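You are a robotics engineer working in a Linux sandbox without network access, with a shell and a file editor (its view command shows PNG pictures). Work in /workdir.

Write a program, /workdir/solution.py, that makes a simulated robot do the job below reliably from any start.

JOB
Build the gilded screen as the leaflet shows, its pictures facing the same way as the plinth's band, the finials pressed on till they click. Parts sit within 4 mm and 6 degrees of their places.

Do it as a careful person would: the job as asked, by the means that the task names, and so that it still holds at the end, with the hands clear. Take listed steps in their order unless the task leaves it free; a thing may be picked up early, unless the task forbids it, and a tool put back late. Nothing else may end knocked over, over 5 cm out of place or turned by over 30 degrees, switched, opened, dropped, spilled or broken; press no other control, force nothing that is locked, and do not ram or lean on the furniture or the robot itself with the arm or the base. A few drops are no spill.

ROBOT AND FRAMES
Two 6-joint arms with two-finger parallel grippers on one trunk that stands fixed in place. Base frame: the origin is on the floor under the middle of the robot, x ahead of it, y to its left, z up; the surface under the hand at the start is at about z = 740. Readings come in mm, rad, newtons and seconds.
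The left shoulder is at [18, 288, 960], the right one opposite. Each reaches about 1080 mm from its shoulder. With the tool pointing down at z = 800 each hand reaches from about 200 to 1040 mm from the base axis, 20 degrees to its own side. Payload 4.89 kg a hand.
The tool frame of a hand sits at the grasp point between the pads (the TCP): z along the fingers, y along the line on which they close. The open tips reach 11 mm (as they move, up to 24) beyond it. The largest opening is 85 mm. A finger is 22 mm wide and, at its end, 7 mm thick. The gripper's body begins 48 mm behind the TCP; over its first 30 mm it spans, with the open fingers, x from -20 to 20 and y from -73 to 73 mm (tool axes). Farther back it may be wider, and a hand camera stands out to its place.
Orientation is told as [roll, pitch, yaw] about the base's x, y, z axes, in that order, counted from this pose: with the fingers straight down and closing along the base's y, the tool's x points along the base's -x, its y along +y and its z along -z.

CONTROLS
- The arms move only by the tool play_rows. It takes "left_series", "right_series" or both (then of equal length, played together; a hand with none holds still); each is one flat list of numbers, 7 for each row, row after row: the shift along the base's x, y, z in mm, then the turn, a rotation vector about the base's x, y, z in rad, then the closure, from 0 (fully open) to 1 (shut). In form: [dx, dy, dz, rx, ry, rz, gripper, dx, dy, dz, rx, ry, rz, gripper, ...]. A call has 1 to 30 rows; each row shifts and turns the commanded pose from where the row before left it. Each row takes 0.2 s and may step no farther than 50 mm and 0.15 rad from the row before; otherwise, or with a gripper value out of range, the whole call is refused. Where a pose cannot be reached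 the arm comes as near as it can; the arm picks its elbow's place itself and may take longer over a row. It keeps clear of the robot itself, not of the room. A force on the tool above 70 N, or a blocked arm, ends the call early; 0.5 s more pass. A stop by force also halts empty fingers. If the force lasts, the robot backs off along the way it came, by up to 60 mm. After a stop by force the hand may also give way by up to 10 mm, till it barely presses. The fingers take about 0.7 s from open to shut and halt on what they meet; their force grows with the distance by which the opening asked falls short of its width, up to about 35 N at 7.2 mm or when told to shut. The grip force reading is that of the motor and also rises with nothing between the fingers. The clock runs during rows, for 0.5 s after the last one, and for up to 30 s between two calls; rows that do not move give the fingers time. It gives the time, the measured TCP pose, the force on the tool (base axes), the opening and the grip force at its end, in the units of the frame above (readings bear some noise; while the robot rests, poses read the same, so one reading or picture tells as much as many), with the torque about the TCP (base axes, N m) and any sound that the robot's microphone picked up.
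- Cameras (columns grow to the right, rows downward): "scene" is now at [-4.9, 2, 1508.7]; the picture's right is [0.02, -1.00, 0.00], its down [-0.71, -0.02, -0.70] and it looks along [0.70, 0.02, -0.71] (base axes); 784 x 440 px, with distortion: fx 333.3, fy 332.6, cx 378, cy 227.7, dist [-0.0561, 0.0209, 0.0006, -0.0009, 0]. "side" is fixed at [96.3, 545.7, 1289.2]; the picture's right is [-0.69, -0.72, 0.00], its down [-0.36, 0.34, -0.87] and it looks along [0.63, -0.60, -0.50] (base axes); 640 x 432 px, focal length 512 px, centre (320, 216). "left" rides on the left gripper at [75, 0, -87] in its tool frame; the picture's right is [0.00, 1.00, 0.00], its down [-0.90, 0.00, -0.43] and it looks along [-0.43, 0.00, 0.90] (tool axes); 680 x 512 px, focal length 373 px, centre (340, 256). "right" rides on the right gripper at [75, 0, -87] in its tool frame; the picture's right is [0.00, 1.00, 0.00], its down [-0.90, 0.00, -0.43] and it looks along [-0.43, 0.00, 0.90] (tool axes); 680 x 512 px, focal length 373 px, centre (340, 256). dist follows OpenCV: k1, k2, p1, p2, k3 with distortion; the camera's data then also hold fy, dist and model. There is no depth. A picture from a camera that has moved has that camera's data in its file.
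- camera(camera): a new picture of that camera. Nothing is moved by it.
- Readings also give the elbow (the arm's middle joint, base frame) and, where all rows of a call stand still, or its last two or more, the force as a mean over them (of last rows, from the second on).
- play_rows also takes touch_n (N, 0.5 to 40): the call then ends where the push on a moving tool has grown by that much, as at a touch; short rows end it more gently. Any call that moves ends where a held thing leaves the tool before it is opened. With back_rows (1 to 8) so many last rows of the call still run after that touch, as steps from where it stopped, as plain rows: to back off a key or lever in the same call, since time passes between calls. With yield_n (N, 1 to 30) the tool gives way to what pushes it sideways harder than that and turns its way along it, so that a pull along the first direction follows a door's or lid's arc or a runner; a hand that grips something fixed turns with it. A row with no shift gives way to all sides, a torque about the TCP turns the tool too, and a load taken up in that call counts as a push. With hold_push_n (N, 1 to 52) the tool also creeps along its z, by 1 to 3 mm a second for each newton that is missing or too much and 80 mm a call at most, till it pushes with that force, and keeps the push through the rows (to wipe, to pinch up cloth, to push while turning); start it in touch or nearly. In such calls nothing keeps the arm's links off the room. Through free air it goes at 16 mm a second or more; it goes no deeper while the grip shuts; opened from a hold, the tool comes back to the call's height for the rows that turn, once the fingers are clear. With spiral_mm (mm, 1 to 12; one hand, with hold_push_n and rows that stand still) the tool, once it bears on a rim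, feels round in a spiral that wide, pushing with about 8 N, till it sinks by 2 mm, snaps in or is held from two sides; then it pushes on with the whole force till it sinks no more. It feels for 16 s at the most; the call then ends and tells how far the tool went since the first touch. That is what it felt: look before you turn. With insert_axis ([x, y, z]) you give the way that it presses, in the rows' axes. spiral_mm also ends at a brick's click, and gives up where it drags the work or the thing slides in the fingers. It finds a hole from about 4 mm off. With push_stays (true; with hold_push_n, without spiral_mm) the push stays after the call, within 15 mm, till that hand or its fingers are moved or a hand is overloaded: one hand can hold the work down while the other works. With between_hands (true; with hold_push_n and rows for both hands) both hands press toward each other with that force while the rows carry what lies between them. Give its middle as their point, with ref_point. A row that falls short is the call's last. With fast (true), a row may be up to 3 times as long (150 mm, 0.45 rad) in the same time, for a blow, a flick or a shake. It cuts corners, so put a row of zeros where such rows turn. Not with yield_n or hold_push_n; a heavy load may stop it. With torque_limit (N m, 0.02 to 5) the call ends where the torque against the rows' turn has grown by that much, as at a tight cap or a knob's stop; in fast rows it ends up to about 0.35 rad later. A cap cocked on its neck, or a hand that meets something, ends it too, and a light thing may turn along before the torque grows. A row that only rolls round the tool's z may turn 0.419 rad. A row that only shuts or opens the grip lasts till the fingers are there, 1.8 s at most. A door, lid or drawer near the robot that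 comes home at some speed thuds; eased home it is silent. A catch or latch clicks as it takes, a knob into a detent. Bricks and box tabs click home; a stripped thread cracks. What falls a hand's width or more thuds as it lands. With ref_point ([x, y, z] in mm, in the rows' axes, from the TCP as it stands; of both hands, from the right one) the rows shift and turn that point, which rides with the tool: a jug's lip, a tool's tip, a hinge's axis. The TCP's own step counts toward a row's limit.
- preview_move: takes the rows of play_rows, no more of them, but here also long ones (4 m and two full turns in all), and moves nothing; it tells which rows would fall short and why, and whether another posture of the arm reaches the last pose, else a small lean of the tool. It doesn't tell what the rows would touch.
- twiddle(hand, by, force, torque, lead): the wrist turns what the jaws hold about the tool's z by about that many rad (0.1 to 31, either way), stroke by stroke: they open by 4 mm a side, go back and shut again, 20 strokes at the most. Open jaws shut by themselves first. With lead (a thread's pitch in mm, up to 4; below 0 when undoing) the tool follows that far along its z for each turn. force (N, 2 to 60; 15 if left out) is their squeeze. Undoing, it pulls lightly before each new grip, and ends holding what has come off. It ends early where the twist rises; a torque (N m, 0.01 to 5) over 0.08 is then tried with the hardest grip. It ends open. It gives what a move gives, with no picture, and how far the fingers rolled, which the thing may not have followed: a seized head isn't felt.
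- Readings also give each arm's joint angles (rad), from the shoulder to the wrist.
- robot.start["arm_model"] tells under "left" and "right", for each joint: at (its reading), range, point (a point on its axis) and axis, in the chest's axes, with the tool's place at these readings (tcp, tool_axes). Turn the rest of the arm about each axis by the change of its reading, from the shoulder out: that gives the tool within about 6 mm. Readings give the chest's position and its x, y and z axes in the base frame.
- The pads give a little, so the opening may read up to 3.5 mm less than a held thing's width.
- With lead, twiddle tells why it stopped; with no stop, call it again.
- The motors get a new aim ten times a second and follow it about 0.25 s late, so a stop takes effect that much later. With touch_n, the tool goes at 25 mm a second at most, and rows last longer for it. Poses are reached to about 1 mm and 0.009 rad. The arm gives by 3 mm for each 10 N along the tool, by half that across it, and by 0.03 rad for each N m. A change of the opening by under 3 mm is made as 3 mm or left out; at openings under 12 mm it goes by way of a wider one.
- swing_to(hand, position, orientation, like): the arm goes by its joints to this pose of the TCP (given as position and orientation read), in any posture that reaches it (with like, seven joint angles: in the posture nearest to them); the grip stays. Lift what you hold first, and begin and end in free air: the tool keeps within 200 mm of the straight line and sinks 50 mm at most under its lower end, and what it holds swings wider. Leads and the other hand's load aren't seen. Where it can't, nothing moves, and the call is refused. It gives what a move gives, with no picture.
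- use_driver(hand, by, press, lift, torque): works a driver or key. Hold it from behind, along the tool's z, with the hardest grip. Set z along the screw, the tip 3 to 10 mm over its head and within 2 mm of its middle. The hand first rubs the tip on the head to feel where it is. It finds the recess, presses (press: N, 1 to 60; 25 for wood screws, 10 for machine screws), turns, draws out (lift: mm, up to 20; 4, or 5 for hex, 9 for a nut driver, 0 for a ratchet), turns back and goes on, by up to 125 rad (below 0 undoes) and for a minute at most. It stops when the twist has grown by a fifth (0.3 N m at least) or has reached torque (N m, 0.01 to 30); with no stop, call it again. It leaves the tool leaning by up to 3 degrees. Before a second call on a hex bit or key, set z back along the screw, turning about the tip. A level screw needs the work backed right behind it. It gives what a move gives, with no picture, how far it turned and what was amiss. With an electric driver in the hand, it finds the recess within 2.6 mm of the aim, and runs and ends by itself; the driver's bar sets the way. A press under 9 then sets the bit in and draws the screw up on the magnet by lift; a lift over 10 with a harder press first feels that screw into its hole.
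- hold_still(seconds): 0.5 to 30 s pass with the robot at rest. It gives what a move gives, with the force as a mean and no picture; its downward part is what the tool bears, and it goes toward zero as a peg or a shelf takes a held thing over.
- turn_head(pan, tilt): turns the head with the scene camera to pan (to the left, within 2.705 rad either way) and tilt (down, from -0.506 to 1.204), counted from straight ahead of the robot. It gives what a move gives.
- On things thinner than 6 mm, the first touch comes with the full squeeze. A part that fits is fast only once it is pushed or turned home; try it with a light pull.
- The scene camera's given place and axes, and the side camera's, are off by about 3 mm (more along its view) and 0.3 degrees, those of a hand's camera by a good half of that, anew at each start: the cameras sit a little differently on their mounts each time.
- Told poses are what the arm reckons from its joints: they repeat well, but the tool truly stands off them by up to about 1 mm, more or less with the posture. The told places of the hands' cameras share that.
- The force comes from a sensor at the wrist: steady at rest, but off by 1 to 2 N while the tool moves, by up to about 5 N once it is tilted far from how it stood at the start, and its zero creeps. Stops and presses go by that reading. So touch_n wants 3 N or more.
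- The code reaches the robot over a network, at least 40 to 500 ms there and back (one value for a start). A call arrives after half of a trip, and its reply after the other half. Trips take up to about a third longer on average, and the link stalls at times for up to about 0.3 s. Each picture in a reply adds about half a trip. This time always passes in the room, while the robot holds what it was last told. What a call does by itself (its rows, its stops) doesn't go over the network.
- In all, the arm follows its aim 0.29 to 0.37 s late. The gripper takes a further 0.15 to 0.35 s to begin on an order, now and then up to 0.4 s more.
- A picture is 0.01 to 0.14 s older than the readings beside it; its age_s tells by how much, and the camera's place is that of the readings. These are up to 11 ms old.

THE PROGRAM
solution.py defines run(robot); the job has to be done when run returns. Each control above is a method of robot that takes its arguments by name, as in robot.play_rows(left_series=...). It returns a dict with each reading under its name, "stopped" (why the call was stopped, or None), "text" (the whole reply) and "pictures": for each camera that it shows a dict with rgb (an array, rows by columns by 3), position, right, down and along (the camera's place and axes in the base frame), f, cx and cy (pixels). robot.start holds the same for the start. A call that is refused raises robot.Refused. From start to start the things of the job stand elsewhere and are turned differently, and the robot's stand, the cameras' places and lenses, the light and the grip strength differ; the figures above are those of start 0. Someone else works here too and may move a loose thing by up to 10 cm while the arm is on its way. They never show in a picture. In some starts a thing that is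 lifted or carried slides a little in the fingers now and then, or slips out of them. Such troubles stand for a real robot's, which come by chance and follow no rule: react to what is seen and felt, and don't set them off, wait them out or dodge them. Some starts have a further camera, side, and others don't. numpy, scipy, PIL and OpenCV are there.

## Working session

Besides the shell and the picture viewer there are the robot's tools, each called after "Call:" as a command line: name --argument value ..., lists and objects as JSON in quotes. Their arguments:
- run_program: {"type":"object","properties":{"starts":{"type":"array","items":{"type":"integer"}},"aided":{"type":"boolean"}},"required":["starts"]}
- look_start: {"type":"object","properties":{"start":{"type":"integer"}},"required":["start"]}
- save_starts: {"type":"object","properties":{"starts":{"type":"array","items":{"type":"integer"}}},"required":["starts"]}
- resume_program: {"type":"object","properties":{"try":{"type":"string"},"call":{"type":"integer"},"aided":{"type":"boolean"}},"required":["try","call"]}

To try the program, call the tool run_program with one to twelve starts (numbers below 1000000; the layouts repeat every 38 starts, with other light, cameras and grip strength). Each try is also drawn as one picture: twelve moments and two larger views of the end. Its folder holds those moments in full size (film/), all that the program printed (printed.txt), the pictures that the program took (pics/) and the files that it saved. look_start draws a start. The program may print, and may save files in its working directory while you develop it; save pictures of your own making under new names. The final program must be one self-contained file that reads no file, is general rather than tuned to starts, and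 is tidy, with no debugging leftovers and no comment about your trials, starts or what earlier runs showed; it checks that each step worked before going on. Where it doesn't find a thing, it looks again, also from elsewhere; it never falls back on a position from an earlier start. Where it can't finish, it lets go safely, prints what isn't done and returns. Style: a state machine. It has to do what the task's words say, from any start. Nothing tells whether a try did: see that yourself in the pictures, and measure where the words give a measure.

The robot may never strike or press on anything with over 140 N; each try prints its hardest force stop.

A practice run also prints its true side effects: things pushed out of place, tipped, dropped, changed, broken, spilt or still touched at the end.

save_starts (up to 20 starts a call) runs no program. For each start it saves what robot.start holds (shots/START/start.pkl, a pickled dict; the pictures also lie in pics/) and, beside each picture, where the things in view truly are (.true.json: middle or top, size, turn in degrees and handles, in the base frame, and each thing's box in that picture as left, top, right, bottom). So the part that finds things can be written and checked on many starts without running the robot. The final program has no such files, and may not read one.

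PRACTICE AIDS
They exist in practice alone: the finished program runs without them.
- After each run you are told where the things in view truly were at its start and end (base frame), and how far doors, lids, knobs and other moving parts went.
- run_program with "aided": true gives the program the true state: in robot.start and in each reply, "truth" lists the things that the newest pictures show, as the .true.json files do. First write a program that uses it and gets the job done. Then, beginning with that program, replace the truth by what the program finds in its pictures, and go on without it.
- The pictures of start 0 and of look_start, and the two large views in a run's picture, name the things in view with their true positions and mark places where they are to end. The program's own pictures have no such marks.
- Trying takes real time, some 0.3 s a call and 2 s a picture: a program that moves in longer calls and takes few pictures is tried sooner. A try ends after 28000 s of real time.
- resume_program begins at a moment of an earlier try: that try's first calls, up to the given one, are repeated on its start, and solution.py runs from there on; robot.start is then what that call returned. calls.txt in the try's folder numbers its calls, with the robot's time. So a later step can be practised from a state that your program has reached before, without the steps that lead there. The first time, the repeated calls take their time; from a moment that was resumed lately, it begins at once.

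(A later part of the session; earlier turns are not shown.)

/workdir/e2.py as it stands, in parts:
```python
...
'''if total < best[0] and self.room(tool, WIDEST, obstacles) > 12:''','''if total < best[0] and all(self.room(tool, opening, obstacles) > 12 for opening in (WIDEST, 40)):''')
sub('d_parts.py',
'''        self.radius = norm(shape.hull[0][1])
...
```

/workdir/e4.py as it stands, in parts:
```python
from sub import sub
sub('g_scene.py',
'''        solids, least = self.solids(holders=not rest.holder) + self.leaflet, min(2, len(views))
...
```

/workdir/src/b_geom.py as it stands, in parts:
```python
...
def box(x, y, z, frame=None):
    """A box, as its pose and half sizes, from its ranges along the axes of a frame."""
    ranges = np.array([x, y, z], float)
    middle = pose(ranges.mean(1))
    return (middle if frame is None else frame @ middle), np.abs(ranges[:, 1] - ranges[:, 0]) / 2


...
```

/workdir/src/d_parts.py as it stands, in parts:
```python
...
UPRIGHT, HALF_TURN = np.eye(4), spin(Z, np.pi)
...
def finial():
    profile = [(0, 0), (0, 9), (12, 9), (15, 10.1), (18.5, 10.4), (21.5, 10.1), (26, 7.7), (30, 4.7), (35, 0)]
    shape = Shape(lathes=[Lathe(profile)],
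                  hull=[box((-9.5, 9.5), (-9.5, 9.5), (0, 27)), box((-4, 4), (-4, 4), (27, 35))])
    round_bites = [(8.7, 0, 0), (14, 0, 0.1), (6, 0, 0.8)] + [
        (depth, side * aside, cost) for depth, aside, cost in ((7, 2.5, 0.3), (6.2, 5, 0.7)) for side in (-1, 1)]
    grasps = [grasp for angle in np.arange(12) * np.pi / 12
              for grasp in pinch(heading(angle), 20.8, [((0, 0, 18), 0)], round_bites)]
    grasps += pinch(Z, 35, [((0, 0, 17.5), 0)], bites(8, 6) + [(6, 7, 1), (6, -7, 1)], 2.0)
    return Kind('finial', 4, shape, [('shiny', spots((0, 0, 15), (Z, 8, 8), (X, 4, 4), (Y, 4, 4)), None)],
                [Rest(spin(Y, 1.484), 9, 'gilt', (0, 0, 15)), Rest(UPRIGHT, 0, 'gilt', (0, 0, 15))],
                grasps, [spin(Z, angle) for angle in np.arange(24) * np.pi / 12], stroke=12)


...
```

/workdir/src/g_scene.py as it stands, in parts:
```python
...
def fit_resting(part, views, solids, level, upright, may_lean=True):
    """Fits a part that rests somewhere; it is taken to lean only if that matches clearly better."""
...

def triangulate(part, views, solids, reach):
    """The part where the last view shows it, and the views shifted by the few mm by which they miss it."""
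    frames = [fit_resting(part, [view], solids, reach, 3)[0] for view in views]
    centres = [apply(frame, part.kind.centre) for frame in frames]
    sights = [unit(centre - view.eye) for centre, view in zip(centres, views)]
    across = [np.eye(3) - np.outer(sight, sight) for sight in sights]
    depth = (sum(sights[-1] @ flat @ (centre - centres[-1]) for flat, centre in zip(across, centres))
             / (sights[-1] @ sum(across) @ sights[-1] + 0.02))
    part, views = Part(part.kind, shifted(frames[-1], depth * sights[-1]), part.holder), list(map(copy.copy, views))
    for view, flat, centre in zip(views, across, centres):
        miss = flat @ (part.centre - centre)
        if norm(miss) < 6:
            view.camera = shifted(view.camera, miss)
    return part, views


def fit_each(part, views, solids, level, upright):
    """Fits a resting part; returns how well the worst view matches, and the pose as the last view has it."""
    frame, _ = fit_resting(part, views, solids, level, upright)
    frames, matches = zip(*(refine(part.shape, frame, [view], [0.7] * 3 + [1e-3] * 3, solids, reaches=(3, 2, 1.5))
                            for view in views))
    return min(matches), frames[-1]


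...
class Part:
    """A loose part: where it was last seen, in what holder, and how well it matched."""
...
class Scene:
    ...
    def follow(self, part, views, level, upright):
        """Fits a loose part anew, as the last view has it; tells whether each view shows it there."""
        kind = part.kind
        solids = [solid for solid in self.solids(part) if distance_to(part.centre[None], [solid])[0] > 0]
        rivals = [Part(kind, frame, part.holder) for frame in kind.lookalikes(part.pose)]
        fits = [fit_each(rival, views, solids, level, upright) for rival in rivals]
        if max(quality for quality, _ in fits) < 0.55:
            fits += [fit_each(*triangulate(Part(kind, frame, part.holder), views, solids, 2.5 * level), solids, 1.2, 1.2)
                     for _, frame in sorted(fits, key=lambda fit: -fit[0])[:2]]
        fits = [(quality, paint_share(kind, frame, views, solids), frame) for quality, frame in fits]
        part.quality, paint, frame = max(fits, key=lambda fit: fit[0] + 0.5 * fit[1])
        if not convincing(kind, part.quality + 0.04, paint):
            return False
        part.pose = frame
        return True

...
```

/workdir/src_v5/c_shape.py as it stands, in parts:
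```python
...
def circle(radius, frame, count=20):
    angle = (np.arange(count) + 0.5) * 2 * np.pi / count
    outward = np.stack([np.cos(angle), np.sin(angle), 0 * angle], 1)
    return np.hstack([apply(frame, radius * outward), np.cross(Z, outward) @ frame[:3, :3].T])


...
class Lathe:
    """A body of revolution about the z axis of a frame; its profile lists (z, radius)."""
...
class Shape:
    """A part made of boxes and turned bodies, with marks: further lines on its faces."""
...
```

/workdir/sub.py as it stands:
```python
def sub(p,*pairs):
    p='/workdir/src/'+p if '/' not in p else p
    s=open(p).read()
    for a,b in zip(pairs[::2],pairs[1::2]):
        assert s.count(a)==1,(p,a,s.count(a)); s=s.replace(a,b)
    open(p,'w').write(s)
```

View /workdir/v/o.png

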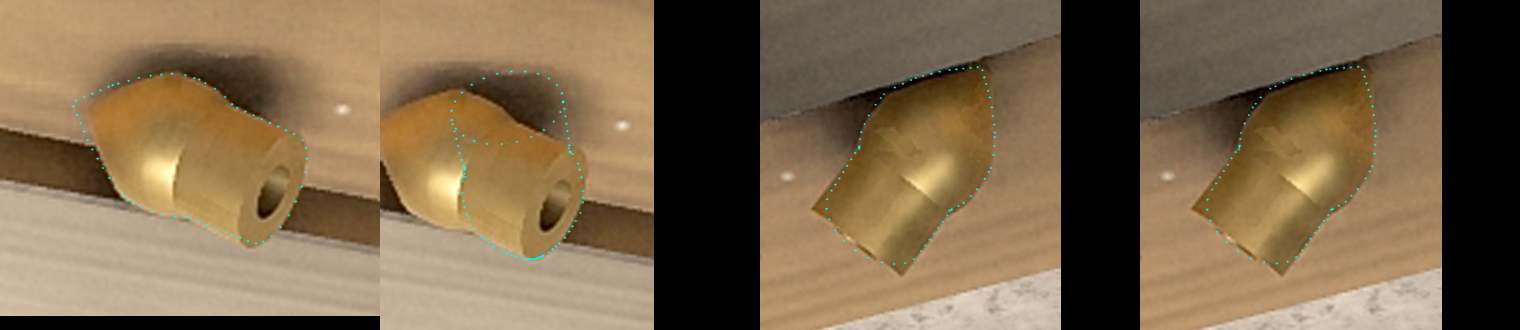

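```bash
cd /workdir && export OMP_NUM_THREADS=1 && cat > e5.py <<'E'
from sub import sub
sub('d_parts.py',"    shape = Shape(lathes=[Lathe(profile)],\n","    shape = Shape(lathes=[Lathe(profile)], marks=[circle(4.1, UPRIGHT, 14)], cores=[box((-6, 6), (-6, 6), (0, 20))],\n")
sub('g_scene.py','''def triangulate(part, views, solids, reach):
    """The part where the last view shows it, and the views shifted by the few mm by which they miss it."""
    frames = [fit_resting(part, [view], solids, reach, 3)[0] for view in views]
''','''def triangulate(rivals, views, solids, reach):
    """The rival that the last view shows best, and the views shifted by the few mm by which they miss it."""
    frame, _ = max((fit_resting(rival, views[-1:], solids, reach, 3) for rival in rivals), key=lambda fit: fit[1])
    part = Part(rivals[0].kind, frame, rivals[0].holder)
    frames = [fit_resting(part, [view], solids, 4, 4)[0] for view in views[:-1]] + [frame]
''',"""            fits += [fit_each(*triangulate(Part(kind, frame, part.holder), views, solids, 2.5 * level), solids, 1.2, 1.2)
                     for _, frame in sorted(fits, key=lambda fit: -fit[0])[:2]]
""","""            fits.append(fit_each(*triangulate(rivals, views, solids, 2 + 2 * level), solids, 1.2, 1.2))
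""")
E
python e5.py; python t63.py | grep -v single | cut -c1-200; K=finial,rail,post timeout 500 python t68.py 018_start{23,27,63} 017_start{11,12} 016_start7
```

```text
([91.1, -244.9, 10.1], [-0.5, -9.5, 0.1]) 1
   True ([91.1, -244.9, 11.3], [0.1, -11.6, 0.1]) 0.8926888799195083 0.07250618934631348
   True ([90.7, -245.3, 11.2], [0.2, -9.9, -0.3]) 0.7368358342946462 0.055005550384521484
([80.5, 249.0, 59.8], [-0.0, -0.0, 180.0]) 1
   True ([83.0, 247.3, 60.1], [0.0, 0.0, -179.8]) 0.6943085400300405 0.11535835266113281
   False ([83.0, 247.3, 60.1], [0.0, 0.0, -179.8]) 0.4344244877896315 0.6913390159606934
([-185.5, 275.9, -29.4], [34.7, 85.6, -70.5]) 0
   True ([-185.9, 275.9, -29.2], [46.9, 86.2, -60.8]) 0.6218776477835534 0.459841251373291
   False ([-185.9, 275.9, -29.2], [46.9, 86.2, -60.8]) 0.36764618797797904 2.8864998817443848
[([-187.0, 276.0, -29.0], [-0.27, -0.96, -0.02], np.float64(0.64)), ([-190.0, 280.0, -26.0], [-0.98, -0.2, 0.07], np.float64(0.43)), ([-191.0, 273.0, -30.0], [0.93, -0.32, -0.18], np.float64(0.41))]
[([-186.0, 275.0, -29.0], [0.69, -0.73, 0.02], np.float64(0.61)), ([-185.0, 275.0, -29.0], [0.69, -0.72, 0.04], np.float64(0.6)), ([-183.0, 275.0, -31.0], [0.06, 0.99, 0.09], np.float64(0.35))]
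018_start23 po0.55 ra0.52
   rail [304, 308] [143. 394. -25.] old [(T, 0.69), (F, 0.13)] new [(T, 0.69), (T, 0.55)] turn 4 moved 3.8 2s
   rail [396, 399] [143. 393. -25.] old [(T, 0.66), (F, 0.14)] new [(T, 0.66), (T, 0.55)] turn 3 moved 4.8 2s
018_start27 po0.62 ra0.54 fi0.59
   rail [350, 352] [-86. 156. -22.] old [(T, 0.49), (T, 0.45)] new [(T, 0.58), (T, 0.47)] turn 90 moved 0.2 2s
   finial [929] [-191.  284.  -31.] old [(T, 0.67)] new [(T, 0.69)] turn 39 moved 10.3 1s
   finial [931, 934] [-184.  277.  -30.] old [(T, 0.46), (T, 0.38)] new [(T, 0.75), (T, 0.66)] turn 50 moved 3.7 8s
   finial [946, 949] [-186.  276.  -29.] old [(T, 0.62), (F, 0.22)] new [(T, 0.62), (F, 0.37)] turn 3 moved 0.5 4s
   finial [1131, 1134] [-131.   50.  -18.] old [(T, 0.8), (F, 0.15)] new [(T, 0.82), (F, 0.24)] turn 1 moved 0.8 4s
018_start63 po0.55 ra0.47 fi0.55
017_start11 po0.47 ra0.51 fi0.46
017_start12 po0.61 ra0.58 fi0.56
016_start7 po0.58 ra0.51
   post [96, 98] [ 80. 249.  60.] old [(T, 0.69), (F, 0.22)] new [(T, 0.69), (F, 0.43)] turn 0 moved 3.0 1s
   rail [354] [-98. 224. -24.] old [(F, 0.33)] new [(T, 0.64)] turn 22 moved 19.5 3s
   rail [615] [-284. -226.  -24.] old [(F, 0.33)] new [(F, 0.39)] turn 0 moved 0.0 2s
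```

```bash
cd /workdir && wc -l src/*.py && cat src/a_head.py src/b_geom.py src/c_shape.py
```

```text
    15 src/a_head.py
   154 src/b_geom.py
    94 src/c_shape.py
   116 src/d_arm.py
   247 src/d_parts.py
   233 src/e_view.py
   340 src/f_hand.py
   408 src/g_scene.py
   250 src/h_plan.py
   440 src/j_job.py
   105 src/z_dev.py
  2402 total
"""Builds the gilded screen: posts, green panels, rails, pictures, beam, finials, crest.

Every part is found by fitting its outline to pictures of the hand cameras, is measured again
in the fingers before it is set in, and is looked at once more when it has been let go.
Lengths are in mm and angles in rad; a pose is a 4 x 4 matrix in the robot's base frame.
"""
import copy
import enum
import functools
import itertools

import cv2
import numpy as np
from scipy.spatial.transform import Rotation


# ------------------------------------------------------------------ poses and boxes

X, Y, Z = np.eye(3)
QUARTER = np.pi / 2


def pose(position=(0, 0, 0), turn=(0, 0, 0)):
    """A pose from a position and a rotation vector or matrix."""
    turn = np.asarray(turn, float)
    result = np.eye(4)
    result[:3, :3] = turn if turn.ndim == 2 else cv2.Rodrigues(turn)[0]
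    result[:3, 3] = position
    return result


def spin(axis, angle):
    return pose(turn=np.asarray(axis, float) * angle)


def inverse(frame):
    return np.linalg.inv(frame)


def apply(frame, points):
    return np.asarray(points, float) @ frame[:3, :3].T + frame[:3, 3]


def shifted(frame, shift):
    """The pose moved along the base's axes."""
    return pose(shift) @ frame


def about(frame, point, turn):
    """The pose turned about one of its own points by a rotation vector in the base's axes."""
    pivot = pose(apply(frame, point))
    return pivot @ pose(turn=turn) @ inverse(pivot) @ frame


def turn_between(start, end):
    """The rotation vector, in the base's axes, that leads from one pose to another."""
    return Rotation.from_matrix(end[:3, :3] @ start[:3, :3].T).as_rotvec()


def unit(vector):
    return vector / (np.linalg.norm(vector, axis=-1, keepdims=True) + 1e-12)


def norm(vector):
    return float(np.linalg.norm(vector))


def cross(a, b):
    """The cross product of two single vectors; much quicker than numpy's."""
    return np.array([a[1] * b[2] - a[2] * b[1], a[2] * b[0] - a[0] * b[2], a[0] * b[1] - a[1] * b[0]])


def box(x, y, z, frame=None):
    """A box, as its pose and half sizes, from its ranges along the axes of a frame."""
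    ranges = np.array([x, y, z], float)
    middle = pose(ranges.mean(1))
    return (middle if frame is None else frame @ middle), np.abs(ranges[:, 1] - ranges[:, 0]) / 2


def placed(frame, boxes):
    return [(frame @ middle, half) for middle, half in boxes]


def corners(boxes):
    signs = np.array(list(itertools.product((-1, 1), repeat=3)))
    return np.vstack([apply(middle, signs * half) for middle, half in boxes])


def in_boxes(points, boxes):
    """The points in the frame of each box (3 x boxes x points), and the half sizes."""
    frames, half = map(np.array, zip(*boxes))
    local = frames[:, :3, :3].swapaxes(1, 2) @ (points.T - frames[:, :3, 3:])
    return np.ascontiguousarray(local.swapaxes(0, 1)), half.T[..., None]


def distance_to(points, boxes):
    """How far each point is from the nearest box; below 0 inside."""
    if not boxes:
        return np.full(len(points), np.inf)
    local, half = in_boxes(points, boxes)
    beyond = np.abs(local) - half
    return (np.linalg.norm(np.maximum(beyond, 0), axis=0) + np.minimum(beyond.max(0), 0)).min(0)


def hidden(eye, points, boxes, shrink=0.15):
    """Which of the points the boxes hide from the eye."""
    if not boxes or not len(points):
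        return np.zeros(len(points), bool)
    if len(points) > 2000:
        return np.concatenate([hidden(eye, half, boxes, shrink) for half in np.array_split(points, 2)])
    local, half = in_boxes(np.vstack([eye, points]), boxes)
    pace = 1 / (local[..., 1:] - local[..., :1] + 1e-9)
    middle, depth = -local[..., :1] * pace, (half - shrink) * np.abs(pace)
    enter, leave = (middle - depth).max(0), (middle + depth).min(0)
    return (np.maximum(enter, 0) < np.minimum(leave, 1)).any(0)


def in_sight(eye, point, radius, boxes):
    """Those boxes that may hide something within radius of a point."""
    if not boxes:
        return []
    local, half = in_boxes(np.linspace(eye, point, int(norm(point - eye) / 20) + 2), boxes)
    near = (np.abs(local) - half).max(0).min(1) < radius + 10
    return [solid for solid, keep in zip(boxes, near) if keep]


def gaps(movers, obstacles):
    """How far each moving box is at least from the nearest obstacle; below 0 where they overlap."""
    (first, half), (second, other) = (map(np.array, zip(*boxes)) for boxes in (movers, obstacles))
    turn = first[:, None, :3, :3].swapaxes(2, 3) @ second[:, :3, :3]
    apart = (second[:, :3, 3] - first[:, None, :3, 3]) @ first[:, :3, :3]
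    half, other = np.broadcast_arrays(half[:, None], other)
    result = np.full(apart.shape[:2], -np.inf)
    for beyond in (np.abs(apart) - half - np.einsum('abij,abj->abi', np.abs(turn), other),
                   np.abs(np.einsum('abi,abij->abj', apart, turn)) - other
                   - np.einsum('abi,abij->abj', half, np.abs(turn))):
        result = np.maximum(result, np.linalg.norm(np.maximum(beyond, 0), axis=2)
                            + np.minimum(beyond.max(2), 0))
    near = result < 25
    axes = unit(np.cross(np.eye(3)[:, None], turn[near].swapaxes(1, 2)[:, None]).reshape(-1, 9, 3))
    beyond = (np.abs(axes @ apart[near][..., None]) - np.abs(axes) @ half[near][..., None]
              - np.abs(axes @ turn[near]) @ other[near][..., None])[..., 0]
    beyond[np.linalg.norm(axes, axis=2) < 0.5] = -np.inf
    result[near] = np.maximum(result[near], beyond.max(1, initial=-np.inf))
    return result.min(1)


def facing(position, along, across):
    """The pose whose z points along one direction, with its y as near as can be to another."""
    side = unit(cross(across, along))
    return pose(position, np.stack([side, cross(along, side), along], 1))


def heading(angle):
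    return np.array([np.cos(angle), np.sin(angle), 0.0])


def angle_between(first, second):
    return float(np.arccos(np.clip(first @ second, -1, 1)))


def lattice(*ranges):
    """All shifts made of steps along some directions; each range is (direction, extent, step)."""
    shifts = np.zeros((1, 3))
    for direction, extent, step in ranges:
        steps = np.arange(-round(extent / step), round(extent / step) + 1) * step
        shifts = (shifts[:, None] + steps[None, :, None] * direction).reshape(-1, 3)
    return shifts


# ------------------------------------------------------------------ shapes

def line(start, end, step=2.5):
    """Points along a straight edge, each with its direction."""
    start, end = np.array(start, float), np.array(end, float)
    count = max(2, round(norm(end - start) / step))
    share = (np.arange(count) + 0.5)[:, None] / count
    return np.hstack([start + share * (end - start), np.tile(unit(end - start), (count, 1))])


def circle(radius, frame, count=20):
    angle = (np.arange(count) + 0.5) * 2 * np.pi / count
    outward = np.stack([np.cos(angle), np.sin(angle), 0 * angle], 1)
    return np.hstack([apply(frame, radius * outward), np.cross(Z, outward) @ frame[:3, :3].T])


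def box_edges(solid, step=2.5):
    middle, half = solid
    edges = []
    for axis in range(3):
        for signs in itertools.product((-1, 1), repeat=2):
            start, end = (apply(middle, np.insert(signs, axis, side) * half) for side in (-1, 1))
            edges.append(line(start, end, min(max(step, half[axis] / 12), 6)))
    return np.vstack(edges)


class Lathe:
    """A body of revolution about the z axis of a frame; its profile lists (z, radius)."""

    def __init__(self, profile, frame=np.eye(4), count=24):
        self.frame = frame
        profile = np.array(profile, float)
        run = unit(np.diff(profile, axis=0))
        normals = np.stack([-run[:, 1], run[:, 0]], 1)
        self.flanks = np.array([
            [*(a + (b - a) * (i + 0.5) / parts), *normal]
            for a, b, normal in zip(profile, profile[1:], normals) if abs(normal[1]) > 0.1
            for parts in [max(1, round(norm(b - a) / 1.5))] for i in range(parts)])
        self.rings = np.vstack([circle(r, pose((0, 0, z)), count) for z, r in profile[1:-1]])
        self.before, self.after = np.repeat(normals[:-1], count, 0), np.repeat(normals[1:], count, 0)

    def outline(self, eye):
        """The silhouette and the creases that an eye sees."""
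        eye = apply(inverse(self.frame), eye)
        z, radius, axial, radial = self.flanks.T
        cosine = (radius - axial / radial * (eye[2] - z)) / (np.hypot(*eye[:2]) + 1e-9)
        edges = []
        for side in (-1, 1):
            angle = np.arctan2(eye[1], eye[0]) + side * np.arccos(np.clip(cosine, -1, 1))
            cos, sin = np.cos(angle), np.sin(angle)
            edges.append(np.stack([radius * cos, radius * sin, z, -axial * cos, -axial * sin, radial],
                                  1)[np.abs(cosine) < 0.98])
        sight = eye - self.rings[:, :3]
        sight = np.stack([sight[:, 2], (sight * np.cross(self.rings[:, 3:], Z)).sum(1)], 1)
        first, second = (sight * self.before).sum(1) > 0, (sight * self.after).sum(1) > 0
        sharp = (self.before * self.after).sum(1) < 0.3
        edges = np.vstack(edges + [self.rings[(first != second) | (sharp & first)]])
        return np.hstack([apply(self.frame, edges[:, :3]), edges[:, 3:] @ self.frame[:3, :3].T])


class Shape:
    """A part made of boxes and turned bodies, with marks: further lines on its faces."""

    def __init__(self, boxes=(), lathes=(), marks=(), cores=(), hull=()):
        self.lathes = lathes
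        self.cores = list(boxes) + list(cores)
        self.hull = list(hull) or list(boxes)
        self.edges = np.vstack([self.true_edges(solid, list(boxes)) for solid in boxes]
                               + list(marks) + [np.zeros((0, 6))])
        self.points = np.vstack([self.edges[:, :3]] + [apply(lathe.frame, lathe.rings[:, :3]) for lathe in lathes])
        self.reach = max((norm(middle[:3, 3]) + norm(half) for middle, half in self.hull), default=0)

    @staticmethod
    def true_edges(solid, boxes):
        """The edges of one box that remain edges when all boxes are joined."""
        edges = box_edges(solid)
        first = np.roll(np.abs(edges[:, 3:]), 1, 1) * 0.05
        second = np.roll(first, 1, 1)
        filled = sum((distance_to(edges[:, :3] + a * first + b * second, boxes) < 0).astype(int)
                     for a in (-1, 1) for b in (-1, 1))
        return edges[filled % 2 == 1]

    def within(self, boxes):
        """The same shape, partly hidden by boxes that go with it."""
        shape = copy.copy(self)
        shape.cores = self.cores + boxes
        return shape

    def outline(self, eye, every=1):
        """Points and directions of the edges that an eye in the part's frame sees."""
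        edges = np.vstack([self.edges] + [lathe.outline(eye) for lathe in self.lathes])[::every]
        return edges[~hidden(eye, edges[:, :3], self.cores)]
```

```bash
cd /workdir && cat src/d_arm.py src/d_parts.py
```

```text
# ------------------------------------------------------------------ the robot's build

WIDEST = 85.0
CAMERA = np.array([75.0, 0.0, -87.0])


def finger_tip(opening):
    """How far the finger tips reach beyond the TCP."""
    return np.sqrt(57.15 ** 2 - (opening / 2 - 6) ** 2) - 33


def finger_boxes(opening):
    """The fingers and their linkage, in the tool's frame."""
    pad, tip, outer = opening / 2, finger_tip(opening), 63 + opening / 8
    boxes = [box((-20, 20), (-outer, outer), (-90, -48))]
    for side in (-1, 1):
        boxes += [box((-11, 11), side * np.array([pad, pad + 7.5]), (tip - 38, tip)),
                  box((-8, 8), side * np.array([pad + 7, pad + 14]), (tip - 38, tip - 6)),
                  box((-17, 17), side * np.array([pad, pad + 32]), (tip - 55, tip - 36)),
                  box((-20, 20), side * np.array([pad, (pad + 36 + outer) / 2]), (-60, tip - 54))]
    return boxes


HAND_BOXES = [box((-38, 38), (-38, 38), (-200, -97)), box((-56, 30), (-17, 17), (-128, -84)),
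              box((30, 104), (-19, 19), (-135, -81))]


def gripper_boxes(tool, opening):
    return placed(tool, finger_boxes(opening) + HAND_BOXES)


def pad_marks(opening):
    """The lines on the finger pads by which a hand's camera is calibrated."""
    pad, tip = opening / 2 + 0.4, finger_tip(opening)
    marks = []
    for side in (-1, 1):
        marks += [line((x, side * (pad + y), tip - 35.5), (x, side * (pad + y), tip - 5), 1.5)
                  for x, y in ((-10.9, 0), (11, 1.3), (11, 6.6))]
        marks += [line((-6, side * pad, tip), (6, side * pad, tip), 1.5),
                  line((-9, side * pad, tip - 37.5), (9, side * pad, tip - 37.5), 2),
                  line((11, side * (pad + 1.8), tip - 37.5), (11, side * (pad + 6.1), tip - 37.5), 0.7)]
    return Shape(marks=marks)


def link(start, end, across, radius):
    """A box round one link of an arm."""
    frame = facing((start + end) / 2, unit(end - start), across)
    return frame, np.array([radius, radius, norm(end - start) / 2 + radius])


class Arm:
    """Where the links of one arm stand for a pose of its tool, with the elbow up."""

    UPPER, FORE, WRIST, HAND, OFFSET = 425.0, 392.0, 100.0, 242.0, 134.0
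    BEND = 4.74

    def __init__(self, base):
        self.base = base
        self.offset = -np.sign(base[1]) * self.OFFSET

    def wrist(self, position, along):
        """The wrist's centre, the axis of the elbow, and the tool's x when it is not twisted."""
        centre = position - self.HAND * along
        x, y, _ = centre - self.base
        across = heading(np.arctan2(y, x) - np.arcsin(self.offset / max(np.hypot(x, y), 150)) + QUARTER)
        return centre, across, unit(cross(across, along))

    def twist(self, tool):
        _, _, zero = self.wrist(tool[:3, 3], tool[:3, 2])
        return np.arctan2(-zero @ tool[:3, 1], zero @ tool[:3, 0])

    def forearm(self, centre, across, zero):
        """The two ends of the forearm: at the elbow and at the wrist."""
        end = centre + self.WRIST * zero - self.offset * across
        reach, ahead = norm(end - self.base), unit(end - self.base)
        foot = min((self.UPPER ** 2 - self.FORE ** 2 + reach ** 2) / (2 * reach), self.UPPER)
        return self.base + foot * ahead + np.sqrt(self.UPPER ** 2 - foot ** 2) * cross(ahead, across), end

    def spare(self, tool):
        """About how many mm the pose lies inside what the arm reaches in this posture."""
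        centre, across, zero = self.wrist(tool[:3, 3], tool[:3, 2])
        elbow, end = self.forearm(centre, across, zero)
        reach, ahead = norm(end - self.base), cross(across, Z)
        bend = (QUARTER + np.arctan2(elbow[2] - end[2], (end - elbow) @ ahead)
                + np.arctan2(-zero[2], -zero @ ahead))
        return min(self.UPPER + self.FORE - 6 - reach, reach - 260, centre[0] - 240, 500 * (self.BEND - bend),
                   300 * (2.98 - abs(self.twist(tool))), 600 * (0.92 - abs(across @ tool[:3, 2])),
                   300 * (0.3 - tool[2, 2]))

    def boxes(self, tool):
        centre, across, zero = self.wrist(tool[:3, 3], tool[:3, 2])
        elbow, end = self.forearm(centre, across, zero)
        knuckle, aside = centre + self.WRIST * zero, self.offset * across
        return [link(centre, centre + 30 * tool[:3, 2], zero, 44), link(centre, knuckle, across, 44),
                link(knuckle, end, zero, 44), link(elbow, end, across, 48),
                link(self.base + aside, elbow + aside, across, 62)]

    def path(self, start, goal, step, turn=0.13):
        """Poses on a straight line, turning the way that keeps the wrist within its range."""
        swing = unit(np.cross(start[:3, 2], goal[:3, 2])) * angle_between(start[:3, 2], goal[:3, 2])
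        first, last = self.twist(start), self.twist(goal)
        count = 1 + int(norm(goal[:3, 3] - start[:3, 3]) / step)
        while True:
            poses = [start]
            for share in np.arange(1, count + 1) / count:
                position = start[:3, 3] + share * (goal[:3, 3] - start[:3, 3])
                along = pose(turn=share * swing)[:3, :3] @ start[:3, 2]
                zero = self.wrist(position, along)[2]
                poses.append(facing(position, along, cross(along, zero))
                             @ spin(Z, first + share * (last - first)))
            most = max(norm(turn_between(a, b)) for a, b in zip(poses, poses[1:]))
            if most <= turn or count > 150:
                return poses[1:]
            count = int(count * most / turn) + 1


# ------------------------------------------------------------------ the kit

# The jig's frame lies in the middle of the plinth's top; the band faces its -x.
PITCH = 82.0
POST_YS = PITCH * np.array([-1.5, -0.5, 0.5, 1.5])
BAY_YS = PITCH * np.array([-1.0, 0.0, 1.0])
BOARD_TOP, TABLE_TOP = -30.0, -42.0


def frame_marks(corner, first, second, step=2.0):
    """The four sides of a rectangle."""
    corners = np.array(corner, float) + np.array([0 * first, first, first + second, second, 0 * first])
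    return np.vstack([line(a, b, step) for a, b in zip(corners, corners[1:])])


def spots(middle, *ranges):
    return np.array(middle, float) + lattice(*ranges)


PLINTH = Shape([box((-50, 50), (-150, 150), (BOARD_TOP, 0))],
               marks=[frame_marks((-8.6, y - 6.1, 0), 17.2 * X, 12.2 * Y, 1.2) for y in POST_YS]
               + [frame_marks((-50, -140, -20), 280 * Y, 16 * Z, 8)],
               cores=[box((x - 12, x + 12), (y - 19, y + 19), (BOARD_TOP, BOARD_TOP + 6))
                      for x in (-48, 48) for y in (-141, 141)])
BOARD = box((-168, 130), (-395, 400), (TABLE_TOP - 100, BOARD_TOP))
UNSEEN_POSTS = box((40, 130), (-395, 400), (BOARD_TOP, 160))
CLUTTER = [box((-130, 130), (y, 1200), (TABLE_TOP, TABLE_TOP + height)) for y, height in ((465, 55), (495, 115))]
UNSEEN = box((350, 1500), (-1200, 1200), (0, 960))
TABLE = box((-600, 900), (-1200, 1200), (TABLE_TOP - 100, TABLE_TOP))
LEAFLET = Shape(marks=[frame_marks((0, -210, 0), 420 * Y, 297 * Z, 8)],
                hull=[box((-12, 110), (-228, 228), (-30, 315))])


class Grasp:
    """A pose of the tool in a part's frame, with the part's width there and a cost."""

    def __init__(self, tool, width, cost):
        self.tool, self.width, self.cost = tool, width, cost


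def pinch(closing, width, anchors, bites, cost=0.0, count=24):
    """Grasps that close along one axis of a part, coming from all round that axis.

    Each anchor is (point, cost); each bite is (how far the tips reach past the point, how far
    the point lies beside the pads' middle, cost).
    """
    first = -Z if abs(closing[2]) < 0.5 else X
    grasps = []
    for angle, side, (point, far), (depth, aside, poor) in itertools.product(
            np.arange(count) * 2 * np.pi / count, (1, -1), anchors, bites):
        tool = facing(point, apply(spin(closing, angle), first), side * closing)
        grasps.append(Grasp(tool @ pose((aside, 0, depth - finger_tip(width))), width, cost + far + poor))
    return grasps


class Rest:
    """A way in which a part stands or lies, with a point of it that then shows a telling paint."""

    def __init__(self, turn, height, paint, key, holder=(), fallen=False):
        self.frame = shifted(turn, -apply(turn, key))
        self.key_height = height - self.frame[2, 3]
        self.paint, self.holder, self.fallen = paint, list(holder), fallen
        self.doubt = 0.1 if fallen else -0.05 if holder else 0


class Kind:
    """One sort of part, in the frame that it has in the finished screen.

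    paints:  (paint, points, normal) of its faces
    rests:   the ways in which it can stand or lie, the usual one first
    twins:   the turns that leave it looking the same
    stroke:  how far above its seat it first meets what takes it
    sinks:   how far it may slide down its grooves by itself where the hand can't follow
    peek:    how far in front of its slot it is first held, since it hides the slot from its hand
    """

    def __init__(self, name, count, shape, paints, rests, grasps, twins, stroke, sinks=0, peek=0):
        self.name, self.count, self.shape, self.paints = name, count, shape, paints
        self.rests, self.grasps, self.twins = rests, grasps, twins
        self.stroke, self.sinks, self.peek = stroke, sinks, peek
        self.centre = shape.hull[0][0][:3, 3]
        self.radius = norm(shape.hull[0][1])
        points = corners(shape.hull)
        self.sole = points[points[:, 2] < points[:, 2].min() + 1]

    def lookalikes(self, frame):
        """A pose and those that look much the same from afar."""
        if self is FINIAL:
            return [about(frame, self.centre, turn * np.pi / 4 * Z) for turn in range(8)]
        if self is RAIL:
            rolled = [about(frame, self.centre, side * QUARTER * frame[:3, 1]) for side in (-1, 1)]
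            return [frame, max(rolled, key=lambda other: other[2, 2])]
        return [frame]

    def levers(self, frame, axes):
        """How far the part reaches out from each of three axes through its centre."""
        arms = (corners(self.shape.hull) - self.centre) @ frame[:3, :3].T
        return np.array([np.linalg.norm(np.cross(arms, axis), axis=1).max() for axis in axes[:3, :3].T])

    def sigma(self, frame, level, upright):
        """Bounds on shifts and turns for a part whose ends are unsure by so many mm."""
        turns = np.array([upright, upright, level]) / self.levers(frame, UPRIGHT)
        return np.array([level, level, upright, *np.minimum(turns, 0.15)])

    def slack(self, scale):
        """Bounds on how the part may have slid between the pads, along and about the tool's axes."""
        rocking = 0.06 if self is FINIAL else 0.01
        return np.array([3 * scale, 0.5, 3 * scale, rocking, 0.06 * scale, rocking])

    def moved(self, first, second):
        """How far the ends of the part have moved between two poses; a finial may have rolled."""
        points = [(0, 0, 0), (0, 0, 35)] if self is FINIAL else corners(self.shape.hull)
        return np.linalg.norm(apply(first, points) - apply(second, points), axis=1).max()


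UPRIGHT, HALF_TURN = np.eye(4), spin(Z, np.pi)
ON_BACK, ON_FACE, ON_SIDE = spin(Y, QUARTER), spin(Y, -QUARTER), spin(X, QUARTER)
LOW_BITES = [(0, 0), (4, 0.5), (-4, 0.5)]


def bites(*depths):
    """Bites of these depths, the first being the best, in the pads' middle or beside it."""
    return [(depth, aside, 0.4 * rank + cost) for rank, depth in enumerate(depths)
            for aside, cost in LOW_BITES]


def post():
    flanges = [box(side * np.array(x), (-11, 11), z) for side in (-1, 1)
               for x, z in (((4.7, 11), (0, 124)), ((7, 11), (124, 130)))]
    shape = Shape(flanges + [box((-4.7, 4.7), (-6, 6), (0, 130)), box((-8, 8), (-5.5, 5.5), (-20, 0))],
                  [Lathe([(130, 0), (130, 4), (156, 4), (160, 2.2), (160, 0)], count=10)],
                  [line((x, y, 6), (x, y, 125), 4) for x in (-11, 11) for y in (-6.25, 6.25)],
                  hull=[box((-11, 11), (-11, 11), (0, 130)), box((-4, 4), (-4, 4), (130, 160)),
                        box((-8, 8), (-5.5, 5.5), (-20, 0))])
    paints = [('gilt', spots((0, 0, 146), (Z, 8, 4)), None)]
    paints += [('gilt', spots((11 * side, 0, 70), (Z, 45, 15)), side * X) for side in (-1, 1)]
    anchors = [((0, 0, z), cost) for z, cost in ((116, 0), (100, 1), (65, 2), (30, 3))]
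    return Kind('post', 4, shape, paints,
                [Rest(UPRIGHT, 26, 'gilt', (-11, 0, 45), [box((-17, 17), (-28, 28), (-26, 0))]),
                 *(Rest(turn, 11, 'gilt', (0, 0, 146), fallen=True) for turn in (ON_BACK, ON_SIDE))],
                pinch(X, 22, anchors, bites(20, 9)) + pinch(Y, 22, anchors, bites(20, 9), 1.0),
                [UPRIGHT, HALF_TURN], stroke=20)


def panel(name, count, paint, height, stroke, sinks, stripes=(), rear='pale'):
    shape = Shape([box((-4, 4), (-34, 34), (0, height))],
                  marks=[line((-4, y, 2), (-4, y, height - 2), 3) for y in (-32, 32)]
                  + [line((-4, -30, z), (-4, 30, z), 4) for z in stripes])
    face = np.vstack([spots((-4, y, height / 2 + 4), (Z, height / 2 - 12, 4)) for y in (-27, 27)])
    top = [((0, y, height), abs(y) / 5) for y in (0, -6, 6)]
    grasps = (pinch(X, 8, top, [(20, 0, 0), (13, 0, 0.3), (10, 0, 0.8)], count=72)
              + pinch(X, 8, [((0, -22, height / 2), 0), ((0, 22, height / 2), 0), ((0, 0, 8), 0)],
                      [(10, 0, 0)], 2.0)
              + pinch(Y, 68, [((0, 0, z), 0) for z in (12, height / 2, height - 12)],
                      [(12, 0, 0), (2.8, 0, 1.0)], 2.0))
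    key = (-4, 24, height - 13)
    return Kind(name, count, shape, [(paint, face, -X)] + [(paint, face * (-1, 1, 1), X)] * (rear == paint),
                [Rest(UPRIGHT, 4, paint, key, [box((-12, 12), (-42.5, 42.5), (-4, 12))]),
                 Rest(ON_BACK, 4, paint, key, fallen=True),
                 Rest(ON_FACE, 4, rear, (4, 0, height / 2), fallen=True)],
                grasps, [UPRIGHT], stroke, sinks)


def rail():
    shape = Shape([box((-9, 9), (-28, 28), (0, 16)), box((-4, 4), (-34, 34), (0, 16))],
                  marks=[circle(2, pose((x, y, 8), QUARTER * Y), 4) for x in (-9, 9)
                         for y in np.arange(-3, 4) * 7.5])
    along = [((0, y, 8), abs(y) / 8) for y in (0, -17, 17)]
    paints = [('shiny', spots((6.5 * side, 0, 8 + 8 * up), (Y, 20, 10)), up * Z) for side in (-1, 1) for up in (-1, 1)]
    paints += [('shiny', spots((9 * side, 0, z), (Y, 20, 10)), side * X) for side in (-1, 1) for z in (3.5, 12.5)]
    paints += [('ruby', spots((9 * side, 0, 8), (Y, 22.5, 7.5)), side * X) for side in (-1, 1)]
    return Kind('rail', 3, shape, paints,
                [Rest(turn, height, 'shiny', (0, 0, 8))
                 for turn, height in ((UPRIGHT, 0), (ON_BACK, 9), (spin(X, 0.33), 8.5))],
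                pinch(X, 18, along, bites(5.5, 2.5, -1)) + pinch(Z, 16, along, bites(6.5, 3, 0), 0.5)
                + pinch(Y, 68, along[:1], bites(5.5, 2.5, -1), 1.5),
                [UPRIGHT, HALF_TURN], stroke=90, sinks=22)


def beam():
    marks = [circle(4.55, pose((0, y, 18)), 14) for y in POST_YS]
    marks.append(frame_marks((-4.3, -12.25, 18), 8.6 * X, 24.5 * Y, 1.5))
    along = [((0, y, 9), abs(y) / 15) for y in (0, -15, 15, -40, 40, -70, 70)]
    return Kind('beam', 1, Shape([box((-14, 14), (-145, 145), (0, 18))], marks=marks),
                [('dark', spots((0, 0, 9) + 9 * side * Z, (X, 9, 9), (Y, 120, 30)), side * Z) for side in (-1, 1)],
                [Rest(UPRIGHT, 0, 'dark', (0, 22, 18)), Rest(ON_BACK, 14, 'gilt', (-14, 0, 9), fallen=True)],
                pinch(X, 28, along, bites(6.5, 3.5, 0, -4.2)) + pinch(Z, 18, along, bites(11, 4), 0.5),
                [UPRIGHT, HALF_TURN], stroke=30, peek=45)


def finial():
    profile = [(0, 0), (0, 9), (12, 9), (15, 10.1), (18.5, 10.4), (21.5, 10.1), (26, 7.7), (30, 4.7), (35, 0)]
    shape = Shape(lathes=[Lathe(profile)], marks=[circle(4.1, UPRIGHT, 14)], cores=[box((-6, 6), (-6, 6), (0, 20))],
                  hull=[box((-9.5, 9.5), (-9.5, 9.5), (0, 27)), box((-4, 4), (-4, 4), (27, 35))])
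    round_bites = [(8.7, 0, 0), (14, 0, 0.1), (6, 0, 0.8)] + [
        (depth, side * aside, cost) for depth, aside, cost in ((7, 2.5, 0.3), (6.2, 5, 0.7)) for side in (-1, 1)]
    grasps = [grasp for angle in np.arange(12) * np.pi / 12
              for grasp in pinch(heading(angle), 20.8, [((0, 0, 18), 0)], round_bites)]
    grasps += pinch(Z, 35, [((0, 0, 17.5), 0)], bites(8, 6) + [(6, 7, 1), (6, -7, 1)], 2.0)
    return Kind('finial', 4, shape, [('shiny', spots((0, 0, 15), (Z, 8, 8), (X, 4, 4), (Y, 4, 4)), None)],
                [Rest(spin(Y, 1.484), 9, 'gilt', (0, 0, 15)), Rest(UPRIGHT, 0, 'gilt', (0, 0, 15))],
                grasps, [spin(Z, angle) for angle in np.arange(24) * np.pi / 12], stroke=12)


def crest():
    sun, tenon = pose((0, 0, 28.5), QUARTER * Y), box((-4, 4), (-12, 12), (-12, 0))
    turns = [sun @ spin(Z, angle) for angle in np.arange(12) * np.pi / 6]
    rays = [line(apply(turn, (12.5, 2.3 * side, face)), apply(turn, (20, 0.2 * side, face)))
            for turn in turns for side in (-1, 1) for face in (-4, 4)]
    shape = Shape([box((-4.5, 4.5), (-20, 20), (0, 7.5)), tenon], [Lathe([(-4, 0), (-4, 25), (4, 25), (4, 0)], sun, 60)],
                  rays, [box((-24, 24), (-6.4, 6.4), (-4, 4), turn) for turn in turns[:6]],
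                  hull=[box((-4, 4), (-25, 25), (0, 53.5)), tenon])
    rim = circle(23, sun, 8)[:, :3]
    disc = [((0, 0, 28.5), 0)]
    return Kind('crest', 1, shape, [('gilt', rim, None)],
                [Rest(UPRIGHT, 17, 'gilt', (0, 0, 51), [box((-12, 12), (-21, 21), (-17, 0))]),
                 Rest(ON_BACK, 4, 'gilt', (0, 0, 51), fallen=True)],
                pinch(X, 8, disc, [(-3, 0, 0), (-12, 0, 1)]) + pinch(Y, 50, disc, [(2.8, 0, 0), (10, 0, 0)], 2.0),
                [UPRIGHT, HALF_TURN], stroke=12, peek=30)


POST, RAIL, BEAM, FINIAL, CREST = post(), rail(), beam(), finial(), crest()
GREEN = panel('green panel', 3, 'green', 40, stroke=130, sinks=40, stripes=(34, 36.5), rear='green')
LILY, OLIVE, STAR = (panel(name, 1, paint, 73, stroke=74, sinks=0) for name, paint in (
    ('lily panel', 'red'), ('olive panel', 'gilt'), ('star panel', 'blue')))
KINDS = [POST, GREEN, LILY, STAR, OLIVE, CREST, BEAM, RAIL, FINIAL]


class Slot:
    """A place in the screen; its anchors are the slots of the parts that take this one."""

    def __init__(self, kind, y, z, anchors=()):
        self.kind, self.seat, self.anchors = kind, pose((0, y, z)), anchors
        self.joint = np.array([0, y, z + kind.stroke + kind.sole[0, 2]])
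        self.filled = self.done = False


def leaflet_steps():
    """The slots, step by step as the leaflet shows them."""
    posts = [Slot(POST, y, 0) for y in POST_YS]
    top = Slot(BEAM, 0, 130, posts)
    greens, rails, pictures = ([Slot(kind, y, z, posts[i:i + 2]) for i, (y, kind) in enumerate(zip(BAY_YS, kinds))]
                               for z, kinds in ((0, [GREEN] * 3), (40, [RAIL] * 3), (56, [STAR, OLIVE, LILY])))
    finials = [Slot(FINIAL, y, 148, [anchor]) for y, anchor in zip(POST_YS, posts)]
    return [posts, greens, rails, pictures, [top], finials, [Slot(CREST, 0, 148, [top])]]
```

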